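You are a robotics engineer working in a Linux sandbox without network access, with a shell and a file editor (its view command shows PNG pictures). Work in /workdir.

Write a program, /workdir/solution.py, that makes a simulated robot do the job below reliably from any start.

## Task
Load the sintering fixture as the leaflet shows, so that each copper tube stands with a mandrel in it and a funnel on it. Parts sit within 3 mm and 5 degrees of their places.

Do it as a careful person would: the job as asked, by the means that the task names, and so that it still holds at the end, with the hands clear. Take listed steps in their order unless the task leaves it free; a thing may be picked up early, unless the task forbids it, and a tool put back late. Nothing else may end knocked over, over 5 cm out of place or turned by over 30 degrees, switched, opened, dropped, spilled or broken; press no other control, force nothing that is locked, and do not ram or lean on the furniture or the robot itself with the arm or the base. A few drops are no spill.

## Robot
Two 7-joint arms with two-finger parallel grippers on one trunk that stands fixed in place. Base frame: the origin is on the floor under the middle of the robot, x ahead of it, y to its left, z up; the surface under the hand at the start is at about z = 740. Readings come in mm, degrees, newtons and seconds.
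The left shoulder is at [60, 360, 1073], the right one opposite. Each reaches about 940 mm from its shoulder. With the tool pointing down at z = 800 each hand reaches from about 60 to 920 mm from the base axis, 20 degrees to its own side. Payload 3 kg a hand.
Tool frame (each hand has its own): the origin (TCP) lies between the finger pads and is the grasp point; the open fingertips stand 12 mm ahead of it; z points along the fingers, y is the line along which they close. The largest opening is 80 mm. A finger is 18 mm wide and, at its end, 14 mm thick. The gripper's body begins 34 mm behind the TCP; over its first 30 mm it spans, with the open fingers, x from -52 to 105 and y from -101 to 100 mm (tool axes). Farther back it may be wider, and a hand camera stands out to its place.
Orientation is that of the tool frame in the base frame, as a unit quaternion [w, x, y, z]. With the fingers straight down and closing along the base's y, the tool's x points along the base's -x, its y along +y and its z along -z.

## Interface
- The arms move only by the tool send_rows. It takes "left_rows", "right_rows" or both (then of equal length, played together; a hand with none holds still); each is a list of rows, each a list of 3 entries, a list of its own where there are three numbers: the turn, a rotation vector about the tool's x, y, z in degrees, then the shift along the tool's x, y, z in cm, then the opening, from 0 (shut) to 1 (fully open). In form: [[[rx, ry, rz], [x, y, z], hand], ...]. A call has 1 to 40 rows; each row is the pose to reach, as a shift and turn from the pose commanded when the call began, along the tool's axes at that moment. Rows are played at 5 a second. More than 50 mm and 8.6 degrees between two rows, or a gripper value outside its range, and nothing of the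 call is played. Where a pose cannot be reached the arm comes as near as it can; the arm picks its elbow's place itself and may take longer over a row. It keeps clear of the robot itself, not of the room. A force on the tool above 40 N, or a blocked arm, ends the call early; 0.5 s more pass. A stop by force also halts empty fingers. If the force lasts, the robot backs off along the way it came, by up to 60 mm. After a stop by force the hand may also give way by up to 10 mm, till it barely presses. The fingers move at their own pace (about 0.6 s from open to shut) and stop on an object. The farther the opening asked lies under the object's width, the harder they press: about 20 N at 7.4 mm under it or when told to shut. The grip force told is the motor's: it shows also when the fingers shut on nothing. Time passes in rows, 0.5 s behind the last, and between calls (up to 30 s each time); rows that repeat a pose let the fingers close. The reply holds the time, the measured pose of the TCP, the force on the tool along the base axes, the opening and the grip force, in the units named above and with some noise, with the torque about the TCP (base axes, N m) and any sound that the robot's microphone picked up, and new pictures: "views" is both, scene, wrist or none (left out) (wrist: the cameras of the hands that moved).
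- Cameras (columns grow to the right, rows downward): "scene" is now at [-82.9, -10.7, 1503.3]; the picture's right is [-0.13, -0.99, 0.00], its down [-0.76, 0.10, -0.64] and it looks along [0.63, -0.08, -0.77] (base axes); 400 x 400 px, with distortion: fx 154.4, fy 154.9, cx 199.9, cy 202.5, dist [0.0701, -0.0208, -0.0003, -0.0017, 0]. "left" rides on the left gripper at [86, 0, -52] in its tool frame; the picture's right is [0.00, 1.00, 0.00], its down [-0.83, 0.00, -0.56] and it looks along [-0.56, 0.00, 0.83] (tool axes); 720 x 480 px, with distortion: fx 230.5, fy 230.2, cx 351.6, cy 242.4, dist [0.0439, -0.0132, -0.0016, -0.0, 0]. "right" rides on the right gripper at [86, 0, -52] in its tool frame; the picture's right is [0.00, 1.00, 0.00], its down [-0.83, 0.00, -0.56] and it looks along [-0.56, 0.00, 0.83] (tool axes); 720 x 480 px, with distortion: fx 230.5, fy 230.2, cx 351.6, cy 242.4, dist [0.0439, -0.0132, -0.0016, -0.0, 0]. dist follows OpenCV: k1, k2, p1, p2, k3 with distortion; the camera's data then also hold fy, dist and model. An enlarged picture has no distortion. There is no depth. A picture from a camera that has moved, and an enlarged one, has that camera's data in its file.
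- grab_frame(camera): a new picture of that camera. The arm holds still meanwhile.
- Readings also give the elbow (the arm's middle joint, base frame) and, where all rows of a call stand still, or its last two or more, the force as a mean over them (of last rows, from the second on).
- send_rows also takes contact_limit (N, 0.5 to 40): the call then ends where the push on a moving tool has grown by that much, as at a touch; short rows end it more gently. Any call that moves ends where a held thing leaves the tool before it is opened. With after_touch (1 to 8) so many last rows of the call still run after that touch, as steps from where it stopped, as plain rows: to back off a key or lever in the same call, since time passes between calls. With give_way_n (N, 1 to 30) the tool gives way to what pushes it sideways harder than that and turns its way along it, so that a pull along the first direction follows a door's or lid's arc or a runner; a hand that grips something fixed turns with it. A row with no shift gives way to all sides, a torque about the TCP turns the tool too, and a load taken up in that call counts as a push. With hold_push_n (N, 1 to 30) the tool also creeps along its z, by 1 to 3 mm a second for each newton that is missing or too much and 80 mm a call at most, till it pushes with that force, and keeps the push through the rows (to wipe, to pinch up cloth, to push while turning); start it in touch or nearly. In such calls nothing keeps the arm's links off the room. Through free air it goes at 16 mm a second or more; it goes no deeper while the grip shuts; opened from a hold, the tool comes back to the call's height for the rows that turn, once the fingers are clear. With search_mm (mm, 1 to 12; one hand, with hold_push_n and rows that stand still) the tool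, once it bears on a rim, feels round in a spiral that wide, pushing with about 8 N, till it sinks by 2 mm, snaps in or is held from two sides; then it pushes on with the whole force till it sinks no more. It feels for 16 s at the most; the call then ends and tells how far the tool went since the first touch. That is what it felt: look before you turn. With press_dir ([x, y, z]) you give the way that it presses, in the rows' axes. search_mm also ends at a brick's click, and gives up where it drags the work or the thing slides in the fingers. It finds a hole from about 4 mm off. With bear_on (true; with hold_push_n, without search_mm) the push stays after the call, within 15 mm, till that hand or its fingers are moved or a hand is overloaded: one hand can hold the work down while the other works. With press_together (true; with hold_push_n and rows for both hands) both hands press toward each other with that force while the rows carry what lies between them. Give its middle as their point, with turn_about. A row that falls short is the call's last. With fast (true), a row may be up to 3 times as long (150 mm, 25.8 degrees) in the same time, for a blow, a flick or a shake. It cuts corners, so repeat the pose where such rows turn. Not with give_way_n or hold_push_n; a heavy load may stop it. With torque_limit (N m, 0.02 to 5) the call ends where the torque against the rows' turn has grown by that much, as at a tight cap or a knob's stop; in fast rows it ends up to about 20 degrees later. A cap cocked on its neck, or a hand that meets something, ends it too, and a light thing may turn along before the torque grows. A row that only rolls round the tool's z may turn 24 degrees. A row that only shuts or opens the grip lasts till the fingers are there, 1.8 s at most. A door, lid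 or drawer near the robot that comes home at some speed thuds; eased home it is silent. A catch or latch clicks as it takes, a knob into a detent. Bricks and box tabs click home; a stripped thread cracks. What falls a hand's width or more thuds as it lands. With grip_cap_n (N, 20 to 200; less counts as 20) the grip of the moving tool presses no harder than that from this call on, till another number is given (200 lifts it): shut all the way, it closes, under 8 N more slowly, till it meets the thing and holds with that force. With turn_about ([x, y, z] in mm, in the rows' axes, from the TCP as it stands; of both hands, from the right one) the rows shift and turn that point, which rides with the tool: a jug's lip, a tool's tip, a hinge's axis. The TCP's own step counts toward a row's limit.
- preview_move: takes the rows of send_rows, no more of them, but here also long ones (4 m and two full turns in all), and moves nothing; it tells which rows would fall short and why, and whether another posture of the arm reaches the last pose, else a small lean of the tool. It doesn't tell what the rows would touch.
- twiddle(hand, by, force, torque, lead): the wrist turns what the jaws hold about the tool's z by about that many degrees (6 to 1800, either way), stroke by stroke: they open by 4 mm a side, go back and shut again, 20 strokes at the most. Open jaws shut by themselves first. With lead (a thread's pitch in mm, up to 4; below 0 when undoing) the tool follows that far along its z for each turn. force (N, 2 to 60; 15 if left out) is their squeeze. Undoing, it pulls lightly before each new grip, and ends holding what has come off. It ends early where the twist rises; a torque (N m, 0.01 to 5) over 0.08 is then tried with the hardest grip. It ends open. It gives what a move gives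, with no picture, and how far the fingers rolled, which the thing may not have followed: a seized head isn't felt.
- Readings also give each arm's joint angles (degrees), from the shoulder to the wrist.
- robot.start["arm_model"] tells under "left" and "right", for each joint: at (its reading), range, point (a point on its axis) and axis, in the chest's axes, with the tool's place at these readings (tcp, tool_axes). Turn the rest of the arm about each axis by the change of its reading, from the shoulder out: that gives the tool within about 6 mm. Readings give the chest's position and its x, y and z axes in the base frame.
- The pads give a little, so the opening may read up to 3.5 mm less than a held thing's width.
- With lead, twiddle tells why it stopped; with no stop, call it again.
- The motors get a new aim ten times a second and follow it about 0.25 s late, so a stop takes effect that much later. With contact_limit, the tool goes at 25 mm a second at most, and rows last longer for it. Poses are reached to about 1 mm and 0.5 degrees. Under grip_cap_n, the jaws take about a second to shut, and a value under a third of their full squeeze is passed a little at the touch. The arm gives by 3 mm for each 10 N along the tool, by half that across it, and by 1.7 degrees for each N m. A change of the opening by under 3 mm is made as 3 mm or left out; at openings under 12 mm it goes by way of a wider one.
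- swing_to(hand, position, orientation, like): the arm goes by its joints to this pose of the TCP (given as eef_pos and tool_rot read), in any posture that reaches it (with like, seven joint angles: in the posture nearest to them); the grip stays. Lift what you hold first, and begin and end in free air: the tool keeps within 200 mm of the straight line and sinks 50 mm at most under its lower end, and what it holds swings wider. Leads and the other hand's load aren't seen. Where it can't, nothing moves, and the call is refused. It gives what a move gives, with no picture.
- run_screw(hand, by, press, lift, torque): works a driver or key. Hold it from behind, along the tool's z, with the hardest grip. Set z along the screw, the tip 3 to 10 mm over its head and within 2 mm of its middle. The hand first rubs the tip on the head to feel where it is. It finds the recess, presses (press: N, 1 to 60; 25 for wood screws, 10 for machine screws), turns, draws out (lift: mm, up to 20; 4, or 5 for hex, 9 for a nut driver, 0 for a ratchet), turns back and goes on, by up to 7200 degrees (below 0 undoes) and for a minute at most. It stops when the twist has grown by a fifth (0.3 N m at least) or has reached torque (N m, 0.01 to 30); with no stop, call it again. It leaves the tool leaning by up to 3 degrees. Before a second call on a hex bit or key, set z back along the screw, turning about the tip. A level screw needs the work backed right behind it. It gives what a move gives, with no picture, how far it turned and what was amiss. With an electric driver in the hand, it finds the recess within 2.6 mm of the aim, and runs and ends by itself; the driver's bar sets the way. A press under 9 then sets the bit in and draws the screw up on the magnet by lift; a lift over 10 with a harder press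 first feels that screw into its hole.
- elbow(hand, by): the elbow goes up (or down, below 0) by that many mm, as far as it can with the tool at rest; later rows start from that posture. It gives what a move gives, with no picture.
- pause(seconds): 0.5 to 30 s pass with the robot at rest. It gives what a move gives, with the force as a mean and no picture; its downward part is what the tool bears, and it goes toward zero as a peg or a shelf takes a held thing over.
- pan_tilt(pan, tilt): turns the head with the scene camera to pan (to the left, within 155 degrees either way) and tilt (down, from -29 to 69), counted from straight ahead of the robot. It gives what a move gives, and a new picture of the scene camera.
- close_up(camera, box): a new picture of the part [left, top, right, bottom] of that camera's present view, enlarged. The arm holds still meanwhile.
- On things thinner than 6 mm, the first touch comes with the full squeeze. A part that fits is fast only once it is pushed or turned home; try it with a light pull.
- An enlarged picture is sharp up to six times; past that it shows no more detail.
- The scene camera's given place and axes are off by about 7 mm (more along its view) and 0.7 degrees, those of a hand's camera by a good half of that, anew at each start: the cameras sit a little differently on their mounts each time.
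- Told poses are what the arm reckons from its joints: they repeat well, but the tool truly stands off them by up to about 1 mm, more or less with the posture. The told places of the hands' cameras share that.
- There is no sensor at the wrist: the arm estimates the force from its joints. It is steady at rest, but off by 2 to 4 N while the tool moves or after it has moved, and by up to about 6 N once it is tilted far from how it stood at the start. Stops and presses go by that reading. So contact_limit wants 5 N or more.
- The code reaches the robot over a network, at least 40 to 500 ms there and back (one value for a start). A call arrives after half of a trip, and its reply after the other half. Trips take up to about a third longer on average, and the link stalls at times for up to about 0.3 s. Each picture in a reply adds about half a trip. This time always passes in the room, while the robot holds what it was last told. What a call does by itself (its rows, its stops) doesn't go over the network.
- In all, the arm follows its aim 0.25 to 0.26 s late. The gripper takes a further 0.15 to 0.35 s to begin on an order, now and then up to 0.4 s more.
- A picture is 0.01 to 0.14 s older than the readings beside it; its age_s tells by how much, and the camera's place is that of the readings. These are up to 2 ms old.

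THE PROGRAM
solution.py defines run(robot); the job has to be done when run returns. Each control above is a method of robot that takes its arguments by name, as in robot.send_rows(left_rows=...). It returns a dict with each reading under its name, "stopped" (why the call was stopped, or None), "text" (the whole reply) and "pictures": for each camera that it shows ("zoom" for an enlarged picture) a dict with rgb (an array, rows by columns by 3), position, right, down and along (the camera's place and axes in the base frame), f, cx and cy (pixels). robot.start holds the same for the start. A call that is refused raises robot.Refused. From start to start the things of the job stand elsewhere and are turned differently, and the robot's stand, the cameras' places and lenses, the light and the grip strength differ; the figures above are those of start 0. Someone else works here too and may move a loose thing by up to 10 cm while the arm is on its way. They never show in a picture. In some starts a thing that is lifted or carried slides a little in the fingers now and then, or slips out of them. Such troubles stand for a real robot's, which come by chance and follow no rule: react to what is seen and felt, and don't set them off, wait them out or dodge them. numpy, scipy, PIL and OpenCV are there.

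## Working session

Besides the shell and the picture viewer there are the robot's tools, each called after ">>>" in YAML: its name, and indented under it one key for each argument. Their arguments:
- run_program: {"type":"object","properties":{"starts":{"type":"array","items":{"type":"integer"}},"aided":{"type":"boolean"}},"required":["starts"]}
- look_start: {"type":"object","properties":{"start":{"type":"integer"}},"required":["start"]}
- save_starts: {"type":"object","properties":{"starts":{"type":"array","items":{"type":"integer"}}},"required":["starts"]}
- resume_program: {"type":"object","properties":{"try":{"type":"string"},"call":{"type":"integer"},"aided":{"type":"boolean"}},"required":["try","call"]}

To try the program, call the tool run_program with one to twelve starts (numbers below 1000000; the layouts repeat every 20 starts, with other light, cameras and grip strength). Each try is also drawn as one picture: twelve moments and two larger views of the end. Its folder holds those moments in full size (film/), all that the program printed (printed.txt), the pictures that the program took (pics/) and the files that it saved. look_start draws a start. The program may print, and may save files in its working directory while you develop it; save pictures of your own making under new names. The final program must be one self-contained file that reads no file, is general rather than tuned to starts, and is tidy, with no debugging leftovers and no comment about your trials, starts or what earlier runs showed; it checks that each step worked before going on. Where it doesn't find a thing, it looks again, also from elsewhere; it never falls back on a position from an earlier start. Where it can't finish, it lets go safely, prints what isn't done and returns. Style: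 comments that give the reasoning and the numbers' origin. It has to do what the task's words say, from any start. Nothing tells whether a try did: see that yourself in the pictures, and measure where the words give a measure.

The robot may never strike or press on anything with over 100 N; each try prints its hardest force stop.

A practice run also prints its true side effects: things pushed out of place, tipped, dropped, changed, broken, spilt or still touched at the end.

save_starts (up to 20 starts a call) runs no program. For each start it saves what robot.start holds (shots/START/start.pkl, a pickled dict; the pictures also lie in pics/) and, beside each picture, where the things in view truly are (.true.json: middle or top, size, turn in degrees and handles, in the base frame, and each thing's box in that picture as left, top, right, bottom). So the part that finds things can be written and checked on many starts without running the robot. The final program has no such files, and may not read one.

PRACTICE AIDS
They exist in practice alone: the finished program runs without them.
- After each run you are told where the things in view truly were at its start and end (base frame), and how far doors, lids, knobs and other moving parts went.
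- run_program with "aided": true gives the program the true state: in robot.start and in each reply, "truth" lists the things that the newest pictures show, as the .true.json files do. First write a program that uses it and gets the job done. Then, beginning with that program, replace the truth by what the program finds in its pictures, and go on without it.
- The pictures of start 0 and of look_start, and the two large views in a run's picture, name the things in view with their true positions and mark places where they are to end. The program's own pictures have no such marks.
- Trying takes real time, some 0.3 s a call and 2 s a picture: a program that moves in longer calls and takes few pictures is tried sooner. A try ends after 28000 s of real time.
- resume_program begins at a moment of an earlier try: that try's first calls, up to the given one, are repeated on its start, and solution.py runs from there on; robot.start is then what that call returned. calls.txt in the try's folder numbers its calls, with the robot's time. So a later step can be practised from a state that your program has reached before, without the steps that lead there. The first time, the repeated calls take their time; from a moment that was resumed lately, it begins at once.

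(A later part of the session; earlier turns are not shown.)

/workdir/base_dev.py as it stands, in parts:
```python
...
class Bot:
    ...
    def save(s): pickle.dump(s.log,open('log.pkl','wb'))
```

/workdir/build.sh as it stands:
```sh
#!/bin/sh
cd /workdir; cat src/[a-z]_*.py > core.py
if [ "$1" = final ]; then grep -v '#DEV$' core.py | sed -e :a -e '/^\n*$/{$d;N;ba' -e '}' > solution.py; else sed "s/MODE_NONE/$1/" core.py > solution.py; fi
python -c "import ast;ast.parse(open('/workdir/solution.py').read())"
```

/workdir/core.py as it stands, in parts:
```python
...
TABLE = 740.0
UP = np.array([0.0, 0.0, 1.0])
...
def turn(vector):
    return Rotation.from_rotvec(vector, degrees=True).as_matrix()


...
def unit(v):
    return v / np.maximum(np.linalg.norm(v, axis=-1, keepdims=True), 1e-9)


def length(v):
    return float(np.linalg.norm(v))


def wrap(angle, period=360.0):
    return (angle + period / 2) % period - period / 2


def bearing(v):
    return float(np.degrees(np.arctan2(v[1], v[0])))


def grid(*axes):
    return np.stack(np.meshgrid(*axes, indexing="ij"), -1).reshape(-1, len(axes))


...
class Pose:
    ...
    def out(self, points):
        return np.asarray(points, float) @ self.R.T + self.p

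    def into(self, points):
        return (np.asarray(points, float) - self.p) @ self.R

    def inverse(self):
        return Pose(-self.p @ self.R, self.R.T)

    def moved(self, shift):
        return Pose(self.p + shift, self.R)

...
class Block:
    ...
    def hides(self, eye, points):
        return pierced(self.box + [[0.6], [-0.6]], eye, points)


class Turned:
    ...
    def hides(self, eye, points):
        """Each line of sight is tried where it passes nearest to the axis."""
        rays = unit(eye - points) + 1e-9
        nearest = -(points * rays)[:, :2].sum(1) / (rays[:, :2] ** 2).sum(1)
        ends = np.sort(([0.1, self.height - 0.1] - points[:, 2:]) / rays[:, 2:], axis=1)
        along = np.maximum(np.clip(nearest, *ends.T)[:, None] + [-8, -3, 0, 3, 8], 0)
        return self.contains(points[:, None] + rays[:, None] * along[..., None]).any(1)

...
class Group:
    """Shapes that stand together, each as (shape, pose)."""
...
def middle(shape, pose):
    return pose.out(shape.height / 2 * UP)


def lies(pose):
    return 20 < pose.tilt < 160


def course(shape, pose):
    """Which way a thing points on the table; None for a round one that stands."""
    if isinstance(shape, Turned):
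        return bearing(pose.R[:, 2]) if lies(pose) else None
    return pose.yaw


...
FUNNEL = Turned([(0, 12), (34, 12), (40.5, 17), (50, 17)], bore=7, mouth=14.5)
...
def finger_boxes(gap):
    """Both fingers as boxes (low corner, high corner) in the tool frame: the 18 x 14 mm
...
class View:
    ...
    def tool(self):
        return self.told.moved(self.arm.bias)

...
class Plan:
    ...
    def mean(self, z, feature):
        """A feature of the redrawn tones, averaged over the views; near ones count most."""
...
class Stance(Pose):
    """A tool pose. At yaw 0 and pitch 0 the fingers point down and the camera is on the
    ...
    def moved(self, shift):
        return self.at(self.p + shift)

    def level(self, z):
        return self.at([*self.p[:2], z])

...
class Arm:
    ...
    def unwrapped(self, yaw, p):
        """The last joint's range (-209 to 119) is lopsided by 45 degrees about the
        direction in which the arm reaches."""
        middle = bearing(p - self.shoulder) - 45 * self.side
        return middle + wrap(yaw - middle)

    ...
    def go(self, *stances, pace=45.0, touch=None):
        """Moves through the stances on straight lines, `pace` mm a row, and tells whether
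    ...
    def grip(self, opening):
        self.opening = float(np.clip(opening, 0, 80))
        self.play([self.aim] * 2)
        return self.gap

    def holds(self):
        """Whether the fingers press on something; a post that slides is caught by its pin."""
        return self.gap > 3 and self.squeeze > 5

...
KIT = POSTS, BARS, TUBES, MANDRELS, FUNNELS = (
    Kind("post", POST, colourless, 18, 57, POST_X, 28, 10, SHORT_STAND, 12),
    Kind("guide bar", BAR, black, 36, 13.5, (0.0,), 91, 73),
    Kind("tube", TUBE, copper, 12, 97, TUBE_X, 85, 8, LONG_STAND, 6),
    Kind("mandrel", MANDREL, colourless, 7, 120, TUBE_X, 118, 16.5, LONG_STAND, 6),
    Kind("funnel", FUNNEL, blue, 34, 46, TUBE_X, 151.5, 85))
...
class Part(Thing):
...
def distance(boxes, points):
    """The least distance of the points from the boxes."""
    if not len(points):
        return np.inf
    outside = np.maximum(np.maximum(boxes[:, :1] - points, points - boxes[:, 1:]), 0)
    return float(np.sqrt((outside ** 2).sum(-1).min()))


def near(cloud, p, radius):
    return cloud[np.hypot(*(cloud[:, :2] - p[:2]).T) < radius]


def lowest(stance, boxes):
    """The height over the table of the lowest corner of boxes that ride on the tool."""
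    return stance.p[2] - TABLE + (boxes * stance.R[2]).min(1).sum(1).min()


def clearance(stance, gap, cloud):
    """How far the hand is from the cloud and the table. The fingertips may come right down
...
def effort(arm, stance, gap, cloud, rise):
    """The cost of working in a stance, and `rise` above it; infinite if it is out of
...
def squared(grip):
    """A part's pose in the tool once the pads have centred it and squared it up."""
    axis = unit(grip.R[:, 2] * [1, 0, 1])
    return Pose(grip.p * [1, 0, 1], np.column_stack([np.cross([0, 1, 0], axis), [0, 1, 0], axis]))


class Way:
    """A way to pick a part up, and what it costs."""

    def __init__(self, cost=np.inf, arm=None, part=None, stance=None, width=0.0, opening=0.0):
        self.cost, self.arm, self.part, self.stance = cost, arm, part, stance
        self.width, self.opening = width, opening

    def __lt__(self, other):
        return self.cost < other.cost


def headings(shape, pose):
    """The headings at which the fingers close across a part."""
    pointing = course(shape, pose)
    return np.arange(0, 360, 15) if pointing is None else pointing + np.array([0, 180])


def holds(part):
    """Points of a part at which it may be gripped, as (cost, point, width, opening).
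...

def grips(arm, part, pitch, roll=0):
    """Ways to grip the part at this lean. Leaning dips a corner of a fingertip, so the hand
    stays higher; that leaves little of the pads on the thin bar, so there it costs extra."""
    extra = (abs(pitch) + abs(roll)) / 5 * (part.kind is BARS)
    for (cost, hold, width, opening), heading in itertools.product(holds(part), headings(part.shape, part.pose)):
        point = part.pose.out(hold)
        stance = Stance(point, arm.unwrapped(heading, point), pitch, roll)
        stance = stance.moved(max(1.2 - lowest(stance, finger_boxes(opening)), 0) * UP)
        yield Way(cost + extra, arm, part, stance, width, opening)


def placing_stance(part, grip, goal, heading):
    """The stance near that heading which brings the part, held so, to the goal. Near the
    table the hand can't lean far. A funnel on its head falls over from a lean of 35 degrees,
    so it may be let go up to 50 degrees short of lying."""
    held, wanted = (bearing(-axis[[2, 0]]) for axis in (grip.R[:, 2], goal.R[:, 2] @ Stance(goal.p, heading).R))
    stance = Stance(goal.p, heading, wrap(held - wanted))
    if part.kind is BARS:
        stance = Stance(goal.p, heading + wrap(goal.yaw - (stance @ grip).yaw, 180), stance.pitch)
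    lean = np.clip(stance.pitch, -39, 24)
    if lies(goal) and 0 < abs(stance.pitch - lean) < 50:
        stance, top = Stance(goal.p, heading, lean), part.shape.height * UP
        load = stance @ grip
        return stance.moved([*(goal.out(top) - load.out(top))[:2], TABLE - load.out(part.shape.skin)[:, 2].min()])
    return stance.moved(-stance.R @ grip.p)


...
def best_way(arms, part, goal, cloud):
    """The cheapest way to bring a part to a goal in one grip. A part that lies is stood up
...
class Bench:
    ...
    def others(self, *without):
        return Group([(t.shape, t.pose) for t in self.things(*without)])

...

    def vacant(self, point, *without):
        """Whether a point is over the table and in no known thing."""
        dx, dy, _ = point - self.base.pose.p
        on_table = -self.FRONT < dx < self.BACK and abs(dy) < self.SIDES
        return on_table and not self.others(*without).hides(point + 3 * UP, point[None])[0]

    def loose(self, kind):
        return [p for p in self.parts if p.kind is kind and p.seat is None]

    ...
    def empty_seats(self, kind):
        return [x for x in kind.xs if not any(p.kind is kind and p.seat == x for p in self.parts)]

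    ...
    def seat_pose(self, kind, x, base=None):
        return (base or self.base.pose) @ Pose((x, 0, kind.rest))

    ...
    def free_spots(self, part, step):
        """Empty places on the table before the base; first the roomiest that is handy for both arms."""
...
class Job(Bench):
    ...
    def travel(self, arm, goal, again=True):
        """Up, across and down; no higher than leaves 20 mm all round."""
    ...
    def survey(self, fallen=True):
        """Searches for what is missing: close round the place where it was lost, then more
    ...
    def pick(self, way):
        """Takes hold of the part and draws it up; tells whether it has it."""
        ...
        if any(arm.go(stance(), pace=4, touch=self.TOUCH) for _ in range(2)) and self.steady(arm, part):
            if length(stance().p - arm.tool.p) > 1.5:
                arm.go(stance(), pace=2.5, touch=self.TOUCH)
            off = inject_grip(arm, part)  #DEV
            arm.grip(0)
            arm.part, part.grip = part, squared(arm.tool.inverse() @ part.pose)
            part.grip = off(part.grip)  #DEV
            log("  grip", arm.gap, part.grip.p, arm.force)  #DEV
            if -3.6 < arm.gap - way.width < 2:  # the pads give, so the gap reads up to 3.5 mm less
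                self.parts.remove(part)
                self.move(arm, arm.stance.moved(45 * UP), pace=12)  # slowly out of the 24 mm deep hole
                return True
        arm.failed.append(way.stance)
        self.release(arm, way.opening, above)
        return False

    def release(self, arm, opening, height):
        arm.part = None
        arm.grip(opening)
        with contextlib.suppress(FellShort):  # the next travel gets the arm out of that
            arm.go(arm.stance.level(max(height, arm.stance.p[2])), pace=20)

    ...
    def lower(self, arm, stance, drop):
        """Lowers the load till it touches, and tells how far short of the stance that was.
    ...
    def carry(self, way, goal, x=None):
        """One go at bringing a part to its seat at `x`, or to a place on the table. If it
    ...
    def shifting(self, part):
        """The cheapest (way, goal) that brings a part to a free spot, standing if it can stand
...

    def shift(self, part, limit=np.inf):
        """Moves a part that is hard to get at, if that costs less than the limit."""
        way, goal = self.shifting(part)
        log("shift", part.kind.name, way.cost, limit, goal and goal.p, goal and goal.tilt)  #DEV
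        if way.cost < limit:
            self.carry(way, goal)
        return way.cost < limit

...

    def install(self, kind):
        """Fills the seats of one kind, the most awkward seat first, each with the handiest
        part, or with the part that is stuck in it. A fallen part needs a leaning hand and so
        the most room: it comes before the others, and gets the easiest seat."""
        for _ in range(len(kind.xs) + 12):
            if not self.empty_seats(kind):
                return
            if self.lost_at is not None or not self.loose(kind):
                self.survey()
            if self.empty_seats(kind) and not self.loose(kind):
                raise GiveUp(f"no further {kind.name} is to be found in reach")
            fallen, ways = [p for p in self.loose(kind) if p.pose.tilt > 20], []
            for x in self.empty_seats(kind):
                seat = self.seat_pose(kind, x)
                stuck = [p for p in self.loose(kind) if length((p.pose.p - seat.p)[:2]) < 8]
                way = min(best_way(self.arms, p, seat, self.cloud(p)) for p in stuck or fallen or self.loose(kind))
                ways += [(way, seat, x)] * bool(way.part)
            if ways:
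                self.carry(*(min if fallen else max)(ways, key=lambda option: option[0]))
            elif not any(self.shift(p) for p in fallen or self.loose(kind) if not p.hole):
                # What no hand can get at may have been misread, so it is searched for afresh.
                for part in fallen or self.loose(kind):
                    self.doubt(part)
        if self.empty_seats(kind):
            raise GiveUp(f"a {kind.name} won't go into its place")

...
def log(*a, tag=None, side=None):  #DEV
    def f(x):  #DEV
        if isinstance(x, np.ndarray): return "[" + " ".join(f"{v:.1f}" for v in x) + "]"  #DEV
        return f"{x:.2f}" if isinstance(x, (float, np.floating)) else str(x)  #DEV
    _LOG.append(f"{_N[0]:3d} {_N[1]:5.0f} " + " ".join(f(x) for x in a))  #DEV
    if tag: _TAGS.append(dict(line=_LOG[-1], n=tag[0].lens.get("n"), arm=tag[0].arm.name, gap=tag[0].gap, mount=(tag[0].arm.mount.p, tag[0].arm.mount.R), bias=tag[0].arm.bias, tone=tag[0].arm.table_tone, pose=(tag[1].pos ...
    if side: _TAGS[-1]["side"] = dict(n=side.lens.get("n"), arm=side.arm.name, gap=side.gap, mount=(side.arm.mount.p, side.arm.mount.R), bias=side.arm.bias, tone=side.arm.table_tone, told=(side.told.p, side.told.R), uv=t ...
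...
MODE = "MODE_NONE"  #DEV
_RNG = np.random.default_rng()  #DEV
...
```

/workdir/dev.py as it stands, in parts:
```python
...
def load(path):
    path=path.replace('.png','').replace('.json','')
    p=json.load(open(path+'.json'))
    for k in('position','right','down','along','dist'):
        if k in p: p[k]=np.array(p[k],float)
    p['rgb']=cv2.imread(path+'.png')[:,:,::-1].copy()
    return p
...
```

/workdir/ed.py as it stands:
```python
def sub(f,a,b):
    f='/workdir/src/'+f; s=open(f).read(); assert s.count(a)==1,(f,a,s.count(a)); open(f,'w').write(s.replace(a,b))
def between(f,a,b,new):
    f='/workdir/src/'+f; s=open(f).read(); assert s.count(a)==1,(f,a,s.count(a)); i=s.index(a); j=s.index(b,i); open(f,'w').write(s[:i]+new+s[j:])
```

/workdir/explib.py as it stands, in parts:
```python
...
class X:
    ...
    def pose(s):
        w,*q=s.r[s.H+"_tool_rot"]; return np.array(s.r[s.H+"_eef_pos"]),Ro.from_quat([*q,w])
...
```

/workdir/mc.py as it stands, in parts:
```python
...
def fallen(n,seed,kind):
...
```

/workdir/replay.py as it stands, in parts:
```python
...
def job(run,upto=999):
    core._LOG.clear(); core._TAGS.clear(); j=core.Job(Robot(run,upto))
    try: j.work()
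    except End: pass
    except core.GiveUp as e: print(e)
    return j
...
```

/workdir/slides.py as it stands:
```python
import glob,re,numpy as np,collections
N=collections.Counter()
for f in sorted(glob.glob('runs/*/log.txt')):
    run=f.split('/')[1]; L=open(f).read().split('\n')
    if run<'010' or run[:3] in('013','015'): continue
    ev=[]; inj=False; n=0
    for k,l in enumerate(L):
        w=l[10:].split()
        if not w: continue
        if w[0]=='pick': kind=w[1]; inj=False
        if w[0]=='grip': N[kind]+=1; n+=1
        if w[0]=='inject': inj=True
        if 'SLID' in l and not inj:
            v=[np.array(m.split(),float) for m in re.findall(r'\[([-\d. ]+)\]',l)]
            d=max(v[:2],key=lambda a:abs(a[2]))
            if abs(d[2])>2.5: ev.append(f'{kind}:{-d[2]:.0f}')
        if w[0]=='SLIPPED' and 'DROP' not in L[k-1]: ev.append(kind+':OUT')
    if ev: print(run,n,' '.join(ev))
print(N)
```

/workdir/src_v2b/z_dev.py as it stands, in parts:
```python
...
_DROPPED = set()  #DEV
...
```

```bash
cd /workdir && python - <<'E'
from ed import *
sub('e_plan.py','''    """A way to pick a part up, and what it costs."""

    def __init__(self, cost=np.inf, arm=None, part=None, stance=None, width=0.0, opening=0.0):
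        self.cost, self.arm, self.part, self.stance = cost, arm, part, stance
''','''    """A way to get at a part, and what it costs."""

    def __init__(self, cost=np.inf, arm=None, part=None, stance=None, width=0.0, opening=0.0):
        self.cost, self.arm, self.part, self.stance = cost, arm, part, stance
''')
s=open('/workdir/src/e_plan.py').read()
s+='''

def pushers(arms, part, facing, cloud):
    """Ways to set the shut fingers down 4 mm behind a part, to push it in that direction."""
    back = -turn([0, 0, facing])[:, 0]
    for arm, (heading, pitch, roll) in itertools.product(arms, grid(facing + np.arange(0, 360, 90), *LEANS)):
        point = middle(part.shape, part.pose)
        stance = Stance(point, arm.unwrapped(heading, point), pitch, roll)
        stance = stance.moved((1.5 - lowest(stance, finger_boxes(0))) * UP)
        while distance(finger_boxes(0), stance.into(part.skin)) < 4:
            stance = stance.moved(2 * back)
        yield Way(effort(arm, stance, 0, cloud, part.kind.rise) + abs(roll) / 12, arm, part, stance)

LEANS = [0, -24, 24], [0, -12, 12]
SKEW = 25
def best_push(arms, part, cloud, on_table):
    """The cheapest (way, stroke) that pushes a lying part to where a hand can take it. Pushed
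    at an end it slides, and friction steers it up to 25 degrees aside; pushed at a side it
    rolls less surely, which costs extra."""
    best, centre = (Way(), None), middle(part.shape, part.pose)
    cloud = near(cloud, centre, 450)
    ground = cloud[cloud[:, 2] < TABLE + 35] * [1, 1, 0] + TABLE * UP

    def overlap(stroke):
        return Group([(part.shape, part.pose.moved(stroke))]).hides(centre + 1e5 * UP, ground).sum()

    for side in range(4):
        facing = course(part.shape, part.pose) + 90 * side
        ways = sorted(way for way in pushers(arms, part, facing, cloud) if way.cost < np.inf)
        for skew in (0, -SKEW, SKEW):
            along, going = turn([0, 0, facing + skew])[:, 0], ways
            for run in range(20, 220, 20):
                stroke = run * along
                if not going or overlap(stroke) > overlap(0 * along) or not on_table(centre + stroke + 50 * along):
                    break
                going = [w for w in going if effort(w.arm, w.stance.moved(stroke), 0, cloud, part.kind.rise) < np.inf]
                there = Part(part.kind, part.pose.moved(stroke))
                then = min(w.cost + effort(arm, w.stance, w.opening, cloud, part.kind.rise)
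                           for arm in arms for pitch in (0, -24, 24) for w in grips(arm, there, pitch))
                for way in going[:1]:
                    cost = way.cost + then + run / 50 + 2 * (side % 2)
                    if cost < best[0].cost:
                        best = Way(cost, way.arm, part, way.stance), stroke
    return best
'''
open('/workdir/src/e_plan.py','w').write(s)
sub('f_job.py','''    def vacant(self, point, *without):
        """Whether a point is over the table and in no known thing."""
        dx, dy, _ = point - self.base.pose.p
        on_table = -self.FRONT < dx < self.BACK and abs(dy) < self.SIDES
        return on_table and not self.others(*without).hides(point + 3 * UP, point[None])[0]
''','''    def on_table(self, point):
        dx, dy, _ = point - self.base.pose.p
        return -self.FRONT < dx < self.BACK and abs(dy) < self.SIDES

    def vacant(self, point, *without):
        """Whether a point is over the table and in no known thing."""
        return self.on_table(point) and not self.others(*without).hides(point + 3 * UP, point[None])[0]
''')
E
sh build.sh; cat > mc2.py <<'E'
import mc,core,sys,time
from core import *
def one(a):
    n,seed,k=a; j,p=mc.fallen(int(n),int(seed),KIT[k]); t=time.time(); w,s=best_push(j.arms,p,j.cloud(p),j.on_table)
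    return (n,seed,*(middle(p.shape,p.pose)-j.base.pose.p)[:2],course(p.shape,p.pose),p.gap,w.cost,*((length(s),wrap(bearing(s)-course(p.shape,p.pose)),*w.stance.angles[1:]) if w.part else (0,)*4),time.time()-t)
if __name__=='__main__':
    from multiprocessing import Pool
    k=int(sys.argv[1]); A=np.load(f'mc{k}.npy'); A=A[A[:,-1]==0]
    if len(sys.argv)>2: core.LEANS=eval(sys.argv[2])
    if len(sys.argv)>3: core.SKEW=eval(sys.argv[3])
    with Pool(2) as P: B=np.array(P.map(one,[(n,s,k) for n,s in A[:,:2]]),float)
    np.set_printoptions(suppress=True,precision=0,linewidth=160); np.save(f'mcp{k}.npy',B)
    print(len(B),'freed',(B[:,6]<np.inf).sum(),'time',B[:,-1].mean(),B[:,-1].max())
    if len(sys.argv)<3: print(B[B[:,6]==np.inf][:,:6]); print(B[B[:,6]<np.inf][:25,2:-1])
E
export OMP_NUM_THREADS=1; time python mc2.py 4
```

```text
105 freed 40 time 2.376656861532302 11.976072072982788
[[   2.    3.  185. -255.  102.    6.]
 [   2.    5.  -62.   29.  -73.    5.]
 [   2.   12.  197. -284.  107.   18.]
 [   3.    5.   60.  -43. -100.    4.]
 [   3.   14.  -63.   42.   66.    3.]
 [   4.    4.   96.  -18.   27.   34.]
 [   4.    6.   97.  -93.  -80.   38.]
 [   4.   10.  124. -143.  121.    3.]
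 [   4.   11.   56.   -5.  -75.    4.]
 [   4.   13.   58.   26.   72.    5.]
 [   4.   15.   58.   54.   61.    3.]
 [   5.    4.  -58.   12. -113.    4.]
 [   5.   16.  205. -446.   33.    5.]
 [   6.    4.  146.  119.  108.    3.]
 [   6.    7.  122.  -11.  -42.   37.]
 [   6.   12.  158.   22. -111.    3.]
 [   6.   13.  156.   34.  -61.    4.]
 [   6.   15.  100.  -18.  128.   37.]
 [   7.    4.   29. -179. -129.    3.]
 [   7.    5.  204. -311.   57.    5.]
 [   7.    6.   52. -129. -153.    4.]
 [   8.    6.   65.    7. -125.    4.]
 [   9.    2.  122.   96.   91.   31.]
 [   9.    3.   66.   53.  169.    4.]
 [   9.    6.  211. -305.  -83.    5.]
 [   9.   11.   67.   30. -125.    4.]
 [   9.   12.  132. -145.  -84.    4.]
 [   9.   13.   73.   76.   40.   11.]
 [   9.   14.   91.  -18.   43.   30.]
 [   9.   15.   63.  -21.   95.    9.]
 [   9.   17.  131. -184. -106.    3.]
 [   9.   18.   75.   23.  163.   11.]
 [  10.   19.  106.   48.   72.    4.]
 [  11.    6.  -75.  -89.  -93.   18.]
 [  11.    9.  -66. -181.  -70.    6.]
 [  11.   13.   61.    8. -107.    5.]
 [  12.    1.  192. -290. -130.   19.]
 [  12.    2.  105. -246.  -68.    4.]
 [  12.    3.  188. -362.   87.   30.]
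 [  12.   18.  100.  -74.  -88.    3.]
 [  12.   19.  208. -305.  133.    3.]
 [  13.    3.  -82.    3. -110.   28.]
 [  13.    9.  135.   18. -120.    4.]
 [  13.   18.   84.  -16.   31.   22.]
 [  15.    6.  171. -250.   91.   48.]
 [  15.    8.  163. -341.  103.   55.]
 [  15.    9.  189. -230.  124.   23.]
 [  15.   18.  -53. -112.  113.    3.]
 [  16.    0.  212. -242.  -84.    5.]
 [  16.    1.  105.    7.  -69.   38.]
 [  16.    7.  213. -199.  111.    3.]
 [  16.   10.   70.  -73.  106.   12.]
 [  16.   12.  136.  -79.  -61.    3.]
 [  16.   13.  128.  -55.   95.   21.]
 [  16.   16.  135.  -10.   -6.    4.]
 [  16.   18.  205. -203.   51.    5.]
 [  17.    8.  -67.  -37.  -47.    4.]
 [  18.    0.   61. -121.  105.    4.]
 [  18.    1.  -65.  -84. -167.    3.]
 [  18.    2.   76.   33.  -63.   19.]
 [  18.    4.  -90.  -85.  152.    4.]
 [  18.   15.  -67.  -66.   48.    4.]
 [  18.   17.  -66.  -41.   60.    4.]
 [  19.   17.  -56.  106.  102.    4.]
 [  19.   18.   59.   80.   68.    4.]]
[[-166. -209.  100.    4.    5.  100.  155.    0.    0.]
 [  20. -218. -107.   16.    3.   40. -180.    0.    0.]
 [ -82.  -31.  111.   27.    6.  180.  155.    0.    0.]
 [-158. -263.  100.    4.    4.   40.    0.  -24.    0.]
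 [ 139. -459. -105.   78.    6.   80.  -25.   24.   12.]
 [-160. -232.  -87.    4.    4.   60. -180.   24.    0.]
 [-184.  249.  -30.    4.    3.   40.  -25.    0.    0.]
 [-106.  -22.  -74.   48.    3.   60. -155.    0.    0.]
 [ -30.  219.  112.    3.    3.   40.   25.    0.    0.]
 [ -54. -253.  -96.    5.    5.   80.  155.  -24.    0.]
 [  36.  153.  161.    3.    4.   80. -155.    0.    0.]
 [ -62.   -5.  119.    5.   14.  200.  155.   24.  -12.]
 [ -23. -316.  -63.    5.    4.   60.    0.    0.    0.]
 [-183.  106.   36.    3.   11.   60. -155.  -24.  -12.]
 [ -31.  148.   61.    3.    8.  160.  155.  -24.   12.]
 [ -55.  -40.  102.    3.    9.  140.  155.   24.  -12.]
 [  58. -115.   65.    8.    8.   80.  180.   24.   12.]
 [  88.   95.    6.   27.   19.   20.  115.    0.   12.]
 [ -77. -217. -102.    4.    4.  100. -155.    0.    0.]
 [ 135. -170.  -60.   25.   15.   20.  -65.   24.    0.]
 [ 143.  -46. -117.   27.    8.  140.   25.   24.    0.]
 [ -44. -129.  -47.    3.    6.   60.  -25.  -24.  -12.]
 [ -54. -100.   94.    4.    7.  160.   25.  -24.   12.]
 [ -59.  -22.  112.    4.    9.  180.  155.   24.    0.]
 [ -58.  -34.  -91.    7.    7.  120.    0.   24.  -12.]]
real	2m17.514s
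user	3m18.223s
sys	0m51.223s
```

```bash
cd /workdir && python slides.py | tail -50
```

```text
010_start0 6 guide:-5 tube:OUT
011_start0 12 tube:-11 tube:-11
011_start1 12 guide:-4
011_start12 7 mandrel:6
011_start15 9 mandrel:OUT mandrel:3
012_start0 13 tube:OUT
012_start2 13 funnel:OUT
012_start3 12 guide:3
012_start9 10 mandrel:24 mandrel:-8
018_start30 13 tube:OUT
020_start31 4 post:OUT
034_start11 14 post:4 mandrel:OUT funnel:OUT
034_start14 13 funnel:OUT funnel:OUT
034_start54 12 mandrel:19
035_start42 6 tube:-11
043_start61 10 guide:3
044_start67 16 post:OUT funnel:OUT
045_start101 2 post:OUT
045_start50 16 guide:4 funnel:OUT
046_start53 14 tube:OUT
046_start55 12 tube:26
047_start56 13 guide:5
047_start59 13 mandrel:OUT
047_start60 12 post:28
047_start62 13 tube:OUT
048_start65 14 tube:OUT tube:OUT
082_start72 14 guide:OUT tube:OUT
083_start103 14 funnel:OUT
084_start71 12 post:21
084_start74 13 funnel:OUT
084_start76 14 guide:OUT
085_start78 13 tube:OUT
085_start85 12 post:25 guide:3
085_start88 15 tube:OUT funnel:OUT funnel:OUT
Counter({'funnel': 247, 'tube': 234, 'mandrel': 216, 'post': 178, 'guide': 94})
```

```bash
cd /workdir && cat > mc3.py <<'E'
import mc,core,sys,time
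from core import *
def ok(j,p,offs,zs,opening,rolls=(0,),asides=(0,)):
    around=near(j.cloud(p),p.pose.p,330); c=course(p.shape,p.pose)
    for pitch,roll,arm,off,z,flip,aside in itertools.product((0,12,-12,24,-24,36,-36,48,-48),rolls,j.arms,offs,zs,(0,180),asides):
        pt=p.pose.out(z*UP); s=Stance(pt,arm.unwrapped(c+off+flip,pt),pitch,roll); s=s.moved(aside*s.R[:,1]); op=opening+2*abs(aside); s=s.moved(max(1.2-lowest(s,finger_boxes(op)),0)*UP)
        if effort(arm,s,op,around,75)<np.inf: return 1
    return 0
def one(a):
    n,seed,k=a; j,p=mc.fallen(int(n),int(seed),KIT[k])
    return [n,seed,ok(j,p,[90],[25],60),ok(j,p,[90],[25],60,(0,-12,12)),ok(j,p,[90,70,110],[25],66,(0,-12,12)),ok(j,p,[0],[6,21],33),ok(j,p,[0],[6,21],33,(0,-12,12)),ok(j,p,[0,-25,25],[12],42,(0,-12,12)),ok(j,p,[0],[46],42,(0,-12,12,-24,24))]
if __name__=='__main__':
    from multiprocessing import Pool
    B=np.load('mcp4.npy')
    with Pool(2) as P: C=np.array(P.map(one,[(n,s,4) for n,s in B[:,:2]]),float)
    C=np.c_[C[:,2:],B[:,6]<np.inf]; np.save('mc3.npy',C); print(len(C),C.sum(0))
    for a in range(C.shape[1]): print([int(np.maximum(C[:,a],C[:,b]).sum()) for b in range(C.shape[1])])
    print(C.max(1).sum(),C[:,:-1].max(1).sum())
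E
export OMP_NUM_THREADS=1; time python mc3.py
```

```text
105 [38. 53. 66. 12. 27. 39. 22. 40.]
[38, 53, 66, 42, 50, 58, 49, 46]
[53, 53, 66, 56, 62, 69, 61, 58]
[66, 66, 66, 66, 71, 76, 70, 68]
[42, 56, 66, 12, 27, 39, 32, 43]
[50, 62, 71, 27, 27, 39, 37, 48]
[58, 69, 76, 39, 39, 39, 47, 57]
[49, 61, 70, 32, 37, 47, 22, 49]
[46, 58, 68, 43, 48, 57, 49, 40]
77.0 77.0
real	1m23.733s
user	2m4.908s
sys	0m37.171s
```

```bash
cd /workdir && cp src/e_plan.py push_variant.txt && python - <<'E'
from ed import *
s=open('/workdir/src/e_plan.py').read()
s=s[:s.index('\n\ndef pushers(')]
s+='''

def rough_grips(arms, part, cloud):
    """Ways to take a funnel that lies hard by something: by its ends or by the end of its
    neck, with little play, also askew and with the hand rolled. None holds it exactly."""
    cloud = near(cloud, part.pose.p, 330)
    for square, z, width, play in ((90, 25, 50, 10), (0, 12, 24, 9)):
        point = part.pose.out(z * UP)
        leans = grid(np.arange(-48, 49, 12), [0, -12, 12])
        for arm, heading, skew, (pitch, roll) in itertools.product(
                arms, headings(FUNNEL, part.pose), (0, -20, 20), leans):
            opening = width + play + abs(skew) / 3
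            stance = grounded(Stance(point, arm.unwrapped(heading + square + skew, point), pitch, roll), opening)
            cost = effort(arm, stance, opening, cloud, FUNNELS.rise) + (abs(skew) + abs(roll)) / 10
            yield Way(cost, arm, part, stance, (width - 6, opening - 2), opening)
'''
open('/workdir/src/e_plan.py','w').write(s)
sub('e_plan.py','''    """A way to get at a part, and what it costs."""

    def __init__(self, cost=np.inf, arm=None, part=None, stance=None, width=0.0, opening=0.0):
        self.cost, self.arm, self.part, self.stance = cost, arm, part, stance
        self.width, self.opening = width, opening
''','''    """A way to pick a part up, and what it costs. Once the fingers have shut on the part,
    their gap should read between the two `gaps`."""

    def __init__(self, cost=np.inf, arm=None, part=None, stance=None, gaps=(0, 0), opening=0.0):
        self.cost, self.arm, self.part, self.stance = cost, arm, part, stance
        self.gaps, self.opening = gaps, opening
''')
between('e_plan.py','def grips(arm, part, pitch, roll=0):','def placing_stance(','''def grounded(stance, opening):
    """The stance, raised if need be till the fingertips miss the table; leaning dips a corner."""
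    return stance.moved(max(1.2 - lowest(stance, finger_boxes(opening)), 0) * UP)


def grips(arm, part, pitch, roll=0):
    """Ways to grip the part at this lean. Leaning leaves little of the pads on the thin bar,
    so there it costs extra. The pads give, so the gap reads up to 3.5 mm under the width."""
    extra = (abs(pitch) + abs(roll)) / 5 * (part.kind is BARS)
    for (cost, hold, width, opening), heading in itertools.product(holds(part), headings(part.shape, part.pose)):
        point = part.pose.out(hold)
        stance = grounded(Stance(point, arm.unwrapped(heading, point), pitch, roll), opening)
        yield Way(cost + extra, arm, part, stance, (width - 3.6, width + 2), opening)


''')
sub('e_plan.py','''    """A part's pose in the tool once the pads have centred it and squared it up."""
    axis = unit(grip.R[:, 2] * [1, 0, 1])
''','''    """A part's pose in the tool once the pads have centred it and squared it up."""
    if abs(grip.R[1, 2]) > 0.7:  # taken by its ends, it stays about as it lay
        return grip
    axis = unit(grip.R[:, 2] * [1, 0, 1])
''')
sub('f_job.py',"            if -3.6 < arm.gap - way.width < 2:  # the pads give, so the gap reads up to 3.5 mm less\n","            if way.gaps[0] < arm.gap < way.gaps[1]:\n")
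sub('f_job.py','''    def on_table(self, point):
        dx, dy, _ = point - self.base.pose.p
        return -self.FRONT < dx < self.BACK and abs(dy) < self.SIDES

    def vacant(self, point, *without):
        """Whether a point is over the table and in no known thing."""
        return self.on_table(point) and not self.others(*without).hides(point + 3 * UP, point[None])[0]
''','''    def vacant(self, point, *without):
        """Whether a point is over the table and in no known thing."""
        dx, dy, _ = point - self.base.pose.p
        on_table = -self.FRONT < dx < self.BACK and abs(dy) < self.SIDES
        return on_table and not self.others(*without).hides(point + 3 * UP, point[None])[0]
''')
between('f_job.py','    def shift(self, part, limit=np.inf):','    def install(self, kind):','''    def draw_out(self, part):
        """Brings a funnel that lies in a corner into the open, in a rough grip. It is set down
        with the hand leaning as it did to take it, and then has to be found afresh."""
        cloud = self.cloud(part)
        way = min(rough_grips(self.arms, part, cloud))
        way = inject_rough(self, part, cloud, way)  #DEV
        arm, (_, pitch, roll), height = way.arm, way.stance.angles, way.stance.p[2]
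        stances = [Stance(spot.p, arm.unwrapped(heading, spot.p), pitch, roll).level(height)
                   for spot in self.free_spots(part, 55)[:4] for heading in range(0, 360, 30)]
        costs = [way.cost + effort(arm, stance, way.opening, cloud, FUNNELS.rise) for stance in stances]
        log("draw out", way.cost, min(costs), way.stance.angles - [course(FUNNEL, part.pose), 0, 0], way.opening)  #DEV
        if min(costs) == np.inf:
            return False
        stance = stances[np.argmin(costs)]
        stance = inject_wall(self, way, cloud, stance)  #DEV
        with contextlib.suppress(Slipped):
            if not self.pick(way):
                return True
            self.travel(arm, stance.moved(45 * UP))
            self.lower(arm, stance, 0)
        self.lost_at = arm.tool.p
        self.release(arm, way.opening, self.HIGH)
        return True

    def shift(self, part):
        """Moves a part that can't be brought to its seat from where it is; tells whether it tried."""
        way, goal = self.shifting(part)
        log("shift", part.kind.name, way.cost, goal and goal.p, goal and goal.tilt)  #DEV
        if way.part:
            self.carry(way, goal)
        return bool(way.part) or (part.kind is FUNNELS and lies(part.pose) and self.draw_out(part))

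    def clear_the_way(self, kind):
        """The bar or a funnel may stand so near the base that the hand could hardly get at
        it once the fixture has grown. Such a part is moved first, if that clearly pays."""
        seat = self.seat_pose(kind, 0)
        grown = [self.seat_pose(k, x).out(k.shape.skin) for k in KIT[:KIT.index(kind)] for x in k.xs]

        def later(part, pose):
            return best_way(self.arms, Part(kind, pose), seat, np.vstack([self.cloud(part), *grown])).cost

        def moved(part):
            cost = later(part, part.pose)
            way, goal = self.shifting(part) if cost > 3 else (Way(), None)
            pays = way.cost + 1 < cost and later(part, goal) + 2 < cost
            log("clear", part.kind.name, cost, way.cost, goal and goal.p, pays)  #DEV
            if pays:
                self.carry(way, goal)
            return pays

        for _ in range(len(kind.xs) + 3):
            if self.lost_at is not None:
                self.survey()
            if not any(moved(part) for part in self.loose(kind) if length(part.pose.p - self.base.pose.p) < 230):
                return

''')
s=open('/workdir/src/z_dev.py').read()
s+='''def inject_rough(job, part, cloud, way):  #DEV
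    if "ROUGH" not in MODE: return way  #DEV
    ways = [w for w in rough_grips(job.arms, part, cloud) if w.cost < 8]; return ways[_RNG.integers(len(ways))] if ways else way  #DEV
def inject_wall(job, way, cloud, stance):  #DEV
    return stance  #DEV
'''
open('/workdir/src/z_dev.py','w').write(s)
E
sh build.sh; cat > t36.py <<'E'
import replay,core,time
from core import *
j=replay.job('085_start88',284); p=[p for p in j.loose(FUNNELS) if lies(p.pose)][0]; t=time.time()
W=sorted(rough_grips(j.arms,p,j.cloud(p))); print(time.time()-t, sum(w.cost<np.inf for w in W))
for w in W[:8]: print(round(w.cost,1),w.arm.name,w.stance.angles-[course(FUNNEL,p.pose),0,0],w.opening,clearance(w.stance,w.opening,j.cloud(p)),w.stance.p)
E
time python t36.py; grep -h -B3 -A2 SLIPPED runs/020_start31/log.txt runs/045_start101/log.txt | cut -c1-140 | head -40
```

```text
1.2517647743225098 65
3.0 right [-90. -12.  12.] 60.0 5.432553902266626 [526.53178389  73.31753303 763.50068411]
3.1 right [-90. -24.  12.] 60.0 7.2920059732345255 [526.53178389  73.31753303 763.94083571]
3.2 right [-70. -12.   0.] 66.66666666666667 9.078471676309713 [526.53178389  73.31753303 754.80897643]
3.6 left [-200.  -12.    0.] 39.666666666666664 6.924439449514943 [536.39597845  64.93692247 754.80897643]
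3.8 right [-70. -12.  12.] 66.66666666666667 20.661046551962055 [526.53178389  73.31753303 764.17857852]
4.2 left [-90. -24.  12.] 60.0 7.292005973234508 [526.53178389  73.31753303 763.94083571]
4.3 left [-200.  -12.  -12.] 39.666666666666664 10.922804731895322 [536.39597845  64.93692247 761.43310618]
4.3 left [-200.    0.    0.] 39.666666666666664 10.896427216891437 [536.39597845  64.93692247 753.35273364]
 58   117   steady [-0.1 0.1 -0.0] 0.26 0.78
 59   119   grip 17.60 [11.6 -0.0 56.5] [-1.1 1.0 -0.7]
 61   124 DROP post [605.1 375.8 799.9] [14.3 109.3 -54.9]
 62   126 SLIPPED [605.0 375.8 799.9] [15.0 110.6 -8.8] 29.60 []
 70   138   stand? post [580.4 245.6 740.0] 0.80 [71.9 11.9]
 70   138   stand? post [589.9 265.2 740.0] 0.44 [19.3 11.1]
--
 77   160   steady [0.2 -0.0 -0.0] 0.15 0.75
 78   162   grip 17.60 [12.0 -0.0 55.7] [-0.5 0.4 0.2]
 79   163 STOP left [571.6 226.5 854.9] stopped in row 5 (left hand): the held thing left the tool; the commanded pose is now the measured o
 79   163 SLIPPED [571.6 226.5 854.9] [1.0 0.4 45.4] 0.00 []
 87   176   stand? post [580.0 245.6 740.3] 0.81 [64.6 10.4]
 87   176   stand? post [778.5 216.6 740.0] 0.57 [13.3 14.4]
--
 79   146   sight [0.0 -0.0 0.0] 0.82
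 82   151   steady [-0.5 -0.1 0.0] 0.16 0.76
 83   153   grip 18.20 [11.8 0.0 55.5] [-0.3 -1.2 0.4]
 84   155 SLIPPED [535.6 264.3 854.5] [0.1 -0.2 44.6] 7.30 []
 92   166   stand? post [467.9 240.0 739.9] 0.34 [11.3 11.3]
 92   166   stand? post [857.3 372.5 740.0] 0.45 [18.4 3.4]
real	1m49.403s
user	1m48.867s
sys	0m0.326s
```

```bash
cd /workdir && python - <<'E'
from ed import *
s=open('/workdir/src/z_dev.py').read()
s=s[:s.index('def inject_rough(')]
s+='''_WALL = [False]  #DEV
def inject_rough(job, part, cloud, way):  #DEV
    if not _WALL[0]: return way  #DEV
    ways = [w for w in rough_grips(job.arms, part, cloud) if w.cost < 6]; return ways[_RNG.integers(len(ways))] if ways else way  #DEV
def _pickable(job, q, cloud):  #DEV
    around = near(cloud, q.pose.p, 330)  #DEV
    return any(effort(a, w.stance, w.opening, around, 75) < np.inf for p in (0, 12, -12, 24, -24, 36, -36, 48, -48) for a in job.arms for w in grips(a, q, p))  #DEV
def inject_wall(job, way, cloud, stance):  #DEV
    if not _WALL[0]: return stance  #DEV
    from scipy.spatial import cKDTree  #DEV
    low = cloud[(cloud[:, 2] < TABLE + 45) & (cloud[:, 0] < job.base.pose.p[0] + 60)]; T = cKDTree(low); g = way.stance.inverse() @ way.part.pose  #DEV
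    for _ in range(4000):  #DEV
        p = low[_RNG.integers(len(low))] + _RNG.normal(0, 25, 3); p[2] = way.stance.p[2]  #DEV
        t = Stance(p, way.arm.unwrapped(_RNG.uniform(-180, 180), p), *way.stance.angles[1:]); q = Part(FUNNELS, t @ g)  #DEV
        if job.vacant(middle(FUNNEL, q.pose)) and 5 < T.query(q.skin)[0].min() < 9 and effort(way.arm, t, way.opening, cloud, 75) < 6 and not _pickable(job, q, cloud):  #DEV
            log("DROP wall", middle(FUNNEL, q.pose), course(FUNNEL, q.pose)); return t  #DEV
    return stance  #DEV
_install = Job.install  #DEV
def _rough(job, kind):  #DEV
    if "ROUGH" in MODE and kind is FUNNELS and len(job.empty_seats(kind)) == 3:  #DEV
        for _ in range(14):  #DEV
            if job.lost_at is not None: job.survey()  #DEV
            L = [p for p in job.loose(FUNNELS) if lies(p.pose)]  #DEV
            if not L:  #DEV
                part = min(job.loose(FUNNELS), key=lambda p: p.pose.p[0]); _DROPPED.clear(); seat = job.seat_pose(FUNNELS, 0)  #DEV
                way = best_way(job.arms, part, seat, job.cloud(part))  #DEV
                if job.pick(way):  #DEV
                    s = way.arm.stance; way.arm.go(Stance(s.p - 25 * UP, s.heading, 24 if s.pitch < 10 else -24)); job.release(way.arm, 48, 930); job.lost_at = s.p  #DEV
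                continue  #DEV
            _WALL[0] = _pickable(job, L[0], job.cloud(L[0])); log("DROP pickable", _WALL[0])  #DEV
            if not job.draw_out(L[0]): break  #DEV
        _WALL[0] = False  #DEV
    _install(job, kind)  #DEV
Job.install = _rough  #DEV
'''
open('/workdir/src/z_dev.py','w').write(s)
E
sh build.sh ROUGH
```

```text
(no output)
```

>>> run_program:
  starts: [88,75,71]

```text
start 88: the program ran to its end; ended at 1188 s after 623 calls; force stops 0; side effects: none; picture: runs/086_start88/film.png
truly, at the start (base frame, mm): ceramic post middle [539.0, 167.0, 792.0], turned -60.0 degrees; ceramic post middle [561.0, 129.0, 792.0], turned -60.0 degrees; guide bar middle [430.0, -112.0, 746.0], turned 97.0 degrees; swaged tube middle [680.0, 205.0, 801.0], turned -77.0 degrees; swaged tube middle [690.0, 162.0, 801.0], turned -77.0 degrees; swaged tube middle [699.0, 120.0, 801.0], turned -77.0 degrees; steel mandrel middle [597.0, -298.0, 813.0], turned -61.0 degrees; steel mandrel middle [618.0, -337.0, 813.0], turned -61.0 degrees; steel mandrel middle [639.0, -376.0, 813.0], turned -61.0 degrees; powder funnel middle [735.0, -152.0, 765.0], turned 136.0 degrees; powder funnel middle [497.0, 2.0, 765.0], turned -74.0 degrees; powder funnel middle [431.0, -501.0, 765.0], turned 81.0 degrees; mandrel stand middle [618.0, -337.0, 755.0], turned -61.0 degrees; tube stand middle [690.0, 162.0, 755.0], turned -77.0 degrees; post stand middle [550.0, 148.0, 755.0], turned -60.0 degrees; sintering leaflet middle [901.0, -94.0, 873.0], turned -92.0 degrees
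truly, at the end (base frame, mm): ceramic post middle [610.0, -195.0, 791.0], turned -118.0 degrees; ceramic post middle [610.0, -5.0, 791.0], turned -59.0 degrees; guide bar middle [610.0, -100.0, 819.0], turned 90.0 degrees; swaged tube middle [610.0, -100.0, 803.0], turned -92.0 degrees; swaged tube middle [610.0, -52.0, 803.0], turned -77.0 degrees; swaged tube middle [610.0, -148.0, 803.0], turned -77.0 degrees; steel mandrel middle [610.0, -52.0, 823.0], turned -29.0 degrees; steel mandrel middle [610.0, -100.0, 823.0], turned -31.0 degrees; steel mandrel middle [610.0, -148.0, 823.0], turned -31.0 degrees; powder funnel middle [610.0, -100.0, 850.0], turned 150.0 degrees; powder funnel middle [610.0, -148.0, 850.0], turned -45.0 degrees; powder funnel middle [610.0, -52.0, 850.0], turned 151.0 degrees
The fixture is loaded.

start 75: the program ran to its end; ended at 1110 s after 586 calls; force stops 0; side effects: none; picture: runs/086_start75/film.png
truly, at the start (base frame, mm): ceramic post middle [584.0, 253.0, 792.0], turned -98.0 degrees; ceramic post middle [578.0, 209.0, 792.0], turned -98.0 degrees; guide bar middle [626.0, -30.0, 746.0], turned 53.0 degrees; swaged tube middle [761.0, 227.0, 801.0], turned -98.0 degrees; swaged tube middle [755.0, 183.0, 801.0], turned -98.0 degrees; swaged tube middle [748.0, 139.0, 801.0], turned -98.0 degrees; steel mandrel middle [748.0, -259.0, 813.0], turned -88.0 degrees; steel mandrel middle [749.0, -303.0, 813.0], turned -88.0 degrees; steel mandrel middle [751.0, -347.0, 813.0], turned -88.0 degrees; powder funnel middle [876.0, -338.0, 765.0], turned 68.0 degrees; powder funnel middle [660.0, -177.0, 765.0], turned -139.0 degrees; powder funnel middle [556.0, -330.0, 765.0], turned -61.0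 degrees; post stand middle [581.0, 231.0, 755.0], turned -98.0 degrees; tube stand middle [755.0, 183.0, 755.0], turned -98.0 degrees
truly, at the end (base frame, mm): ceramic post middle [760.0, 45.0, 791.0], turned -9.0 degrees; ceramic post middle [760.0, -145.0, 791.0], turned -158.0 degrees; guide bar middle [760.0, -50.0, 819.0], turned 90.0 degrees; swaged tube middle [760.0, -98.0, 803.0], turned -53.0 degrees; swaged tube middle [760.0, -50.0, 803.0], turned -9.0 degrees; swaged tube middle [760.0, -2.0, 803.0], turned -53.0 degrees; steel mandrel middle [760.0, -50.0, 823.0], turned -135.0 degrees; steel mandrel middle [760.0, -98.0, 823.0], turned -105.0 degrees; steel mandrel middle [761.0, -2.0, 823.0], turned -116.0 degrees; powder funnel middle [761.0, -99.0, 850.0], turned 114.0 degrees; powder funnel middle [760.0, -50.0, 850.0], turned 116.0 degrees; powder funnel middle [760.0, -2.0, 850.0], turned -150.0 degrees
The fixture is loaded.

start 71: the program ran to its end; ended at 611 s after 291 calls; force stops 0; side effects: none; picture: runs/086_start71/film.png
truly, at the start (base frame, mm): ceramic post middle [590.0, 266.0, 792.0], turned -116.0 degrees; ceramic post middle [571.0, 227.0, 792.0], turned -116.0 degrees; guide bar middle [492.0, 77.0, 746.0], turned 93.0 degrees; swaged tube middle [721.0, 287.0, 801.0], turned -87.0 degrees; swaged tube middle [724.0, 243.0, 801.0], turned -87.0 degrees; swaged tube middle [726.0, 199.0, 801.0], turned -87.0 degrees; steel mandrel middle [667.0, -175.0, 813.0], turned -60.0 degrees; steel mandrel middle [688.0, -213.0, 813.0], turned -60.0 degrees; steel mandrel middle [710.0, -251.0, 813.0], turned -60.0 degrees; powder funnel middle [492.0, -128.0, 765.0], turned -81.0 degrees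; powder funnel middle [582.0, -274.0, 765.0], turned -177.0 degrees; powder funnel middle [568.0, -145.0, 765.0], turned 119.0 degrees; post stand middle [580.0, 247.0, 755.0], turned -116.0 degrees; tube stand middle [724.0, 243.0, 755.0], turned -87.0 degrees; mandrel stand middle [688.0, -213.0, 755.0], turned -60.0 degrees
truly, at the end (base frame, mm): ceramic post middle [660.0, -95.0, 791.0], turned -56.0 degrees; ceramic post middle [660.0, 95.0, 791.0], turned -131.0 degrees; guide bar middle [660.0, 0.0, 819.0], turned 90.0 degrees; swaged tube middle [660.0, -48.0, 803.0], turned -117.0 degrees; swaged tube middle [660.0, 0.0, 803.0], turned -75.0 degrees; swaged tube middle [660.0, 48.0, 803.0], turned -74.0 degrees; steel mandrel middle [660.0, 1.0, 823.0], turned -49.0 degrees; steel mandrel middle [660.0, -48.0, 823.0], turned -31.0 degrees; steel mandrel middle [660.0, 48.0, 823.0], turned -16.0 degrees; powder funnel middle [530.0, -148.0, 765.0], turned -64.0 degrees; powder funnel middle [582.0, -274.0, 765.0], turned -177.0 degrees; powder funnel middle [568.0, -145.0, 765.0], turned 119.0 degrees; mandrel stand middle [688.0, -213.0, 755.0], turned -60.0 degrees; post stand middle [580.0, 246.0, 755.0], turned -116.0 degrees; tube stand middle [724.0, 243.0, 755.0], turned -87.0 degrees
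Traceback (most recent call last):
  File "solution.py", line 1891, in run
    try: _run(rec)  #DEV
         ~~~~^^^^^
  File "solution.py", line 1859, in run
    job.work()
    ~~~~~~~~^^
  File "solution.py", line 1843, in work
    self.install(kind)
    ~~~~~~~~~~~~^^^^^^
  File "solution.py", line 1961, in _rough
    if job.pick(way):  #DEV
       ~~~~~~~~^^^^^
  File "solution.py", line 1585, in pick
    self.move(arm, arm.stance.moved(45 * UP), pace=12)  # slowly out of the 24 mm deep hole
    ~~~~~~~~~^^^^^^^^^^^^^^^^^^^^^^^^^^^^^^^^^^^^^^^^^
  File "solution.py", line 1421, in move
    raise Slipped
<run_path>.Slipped
```

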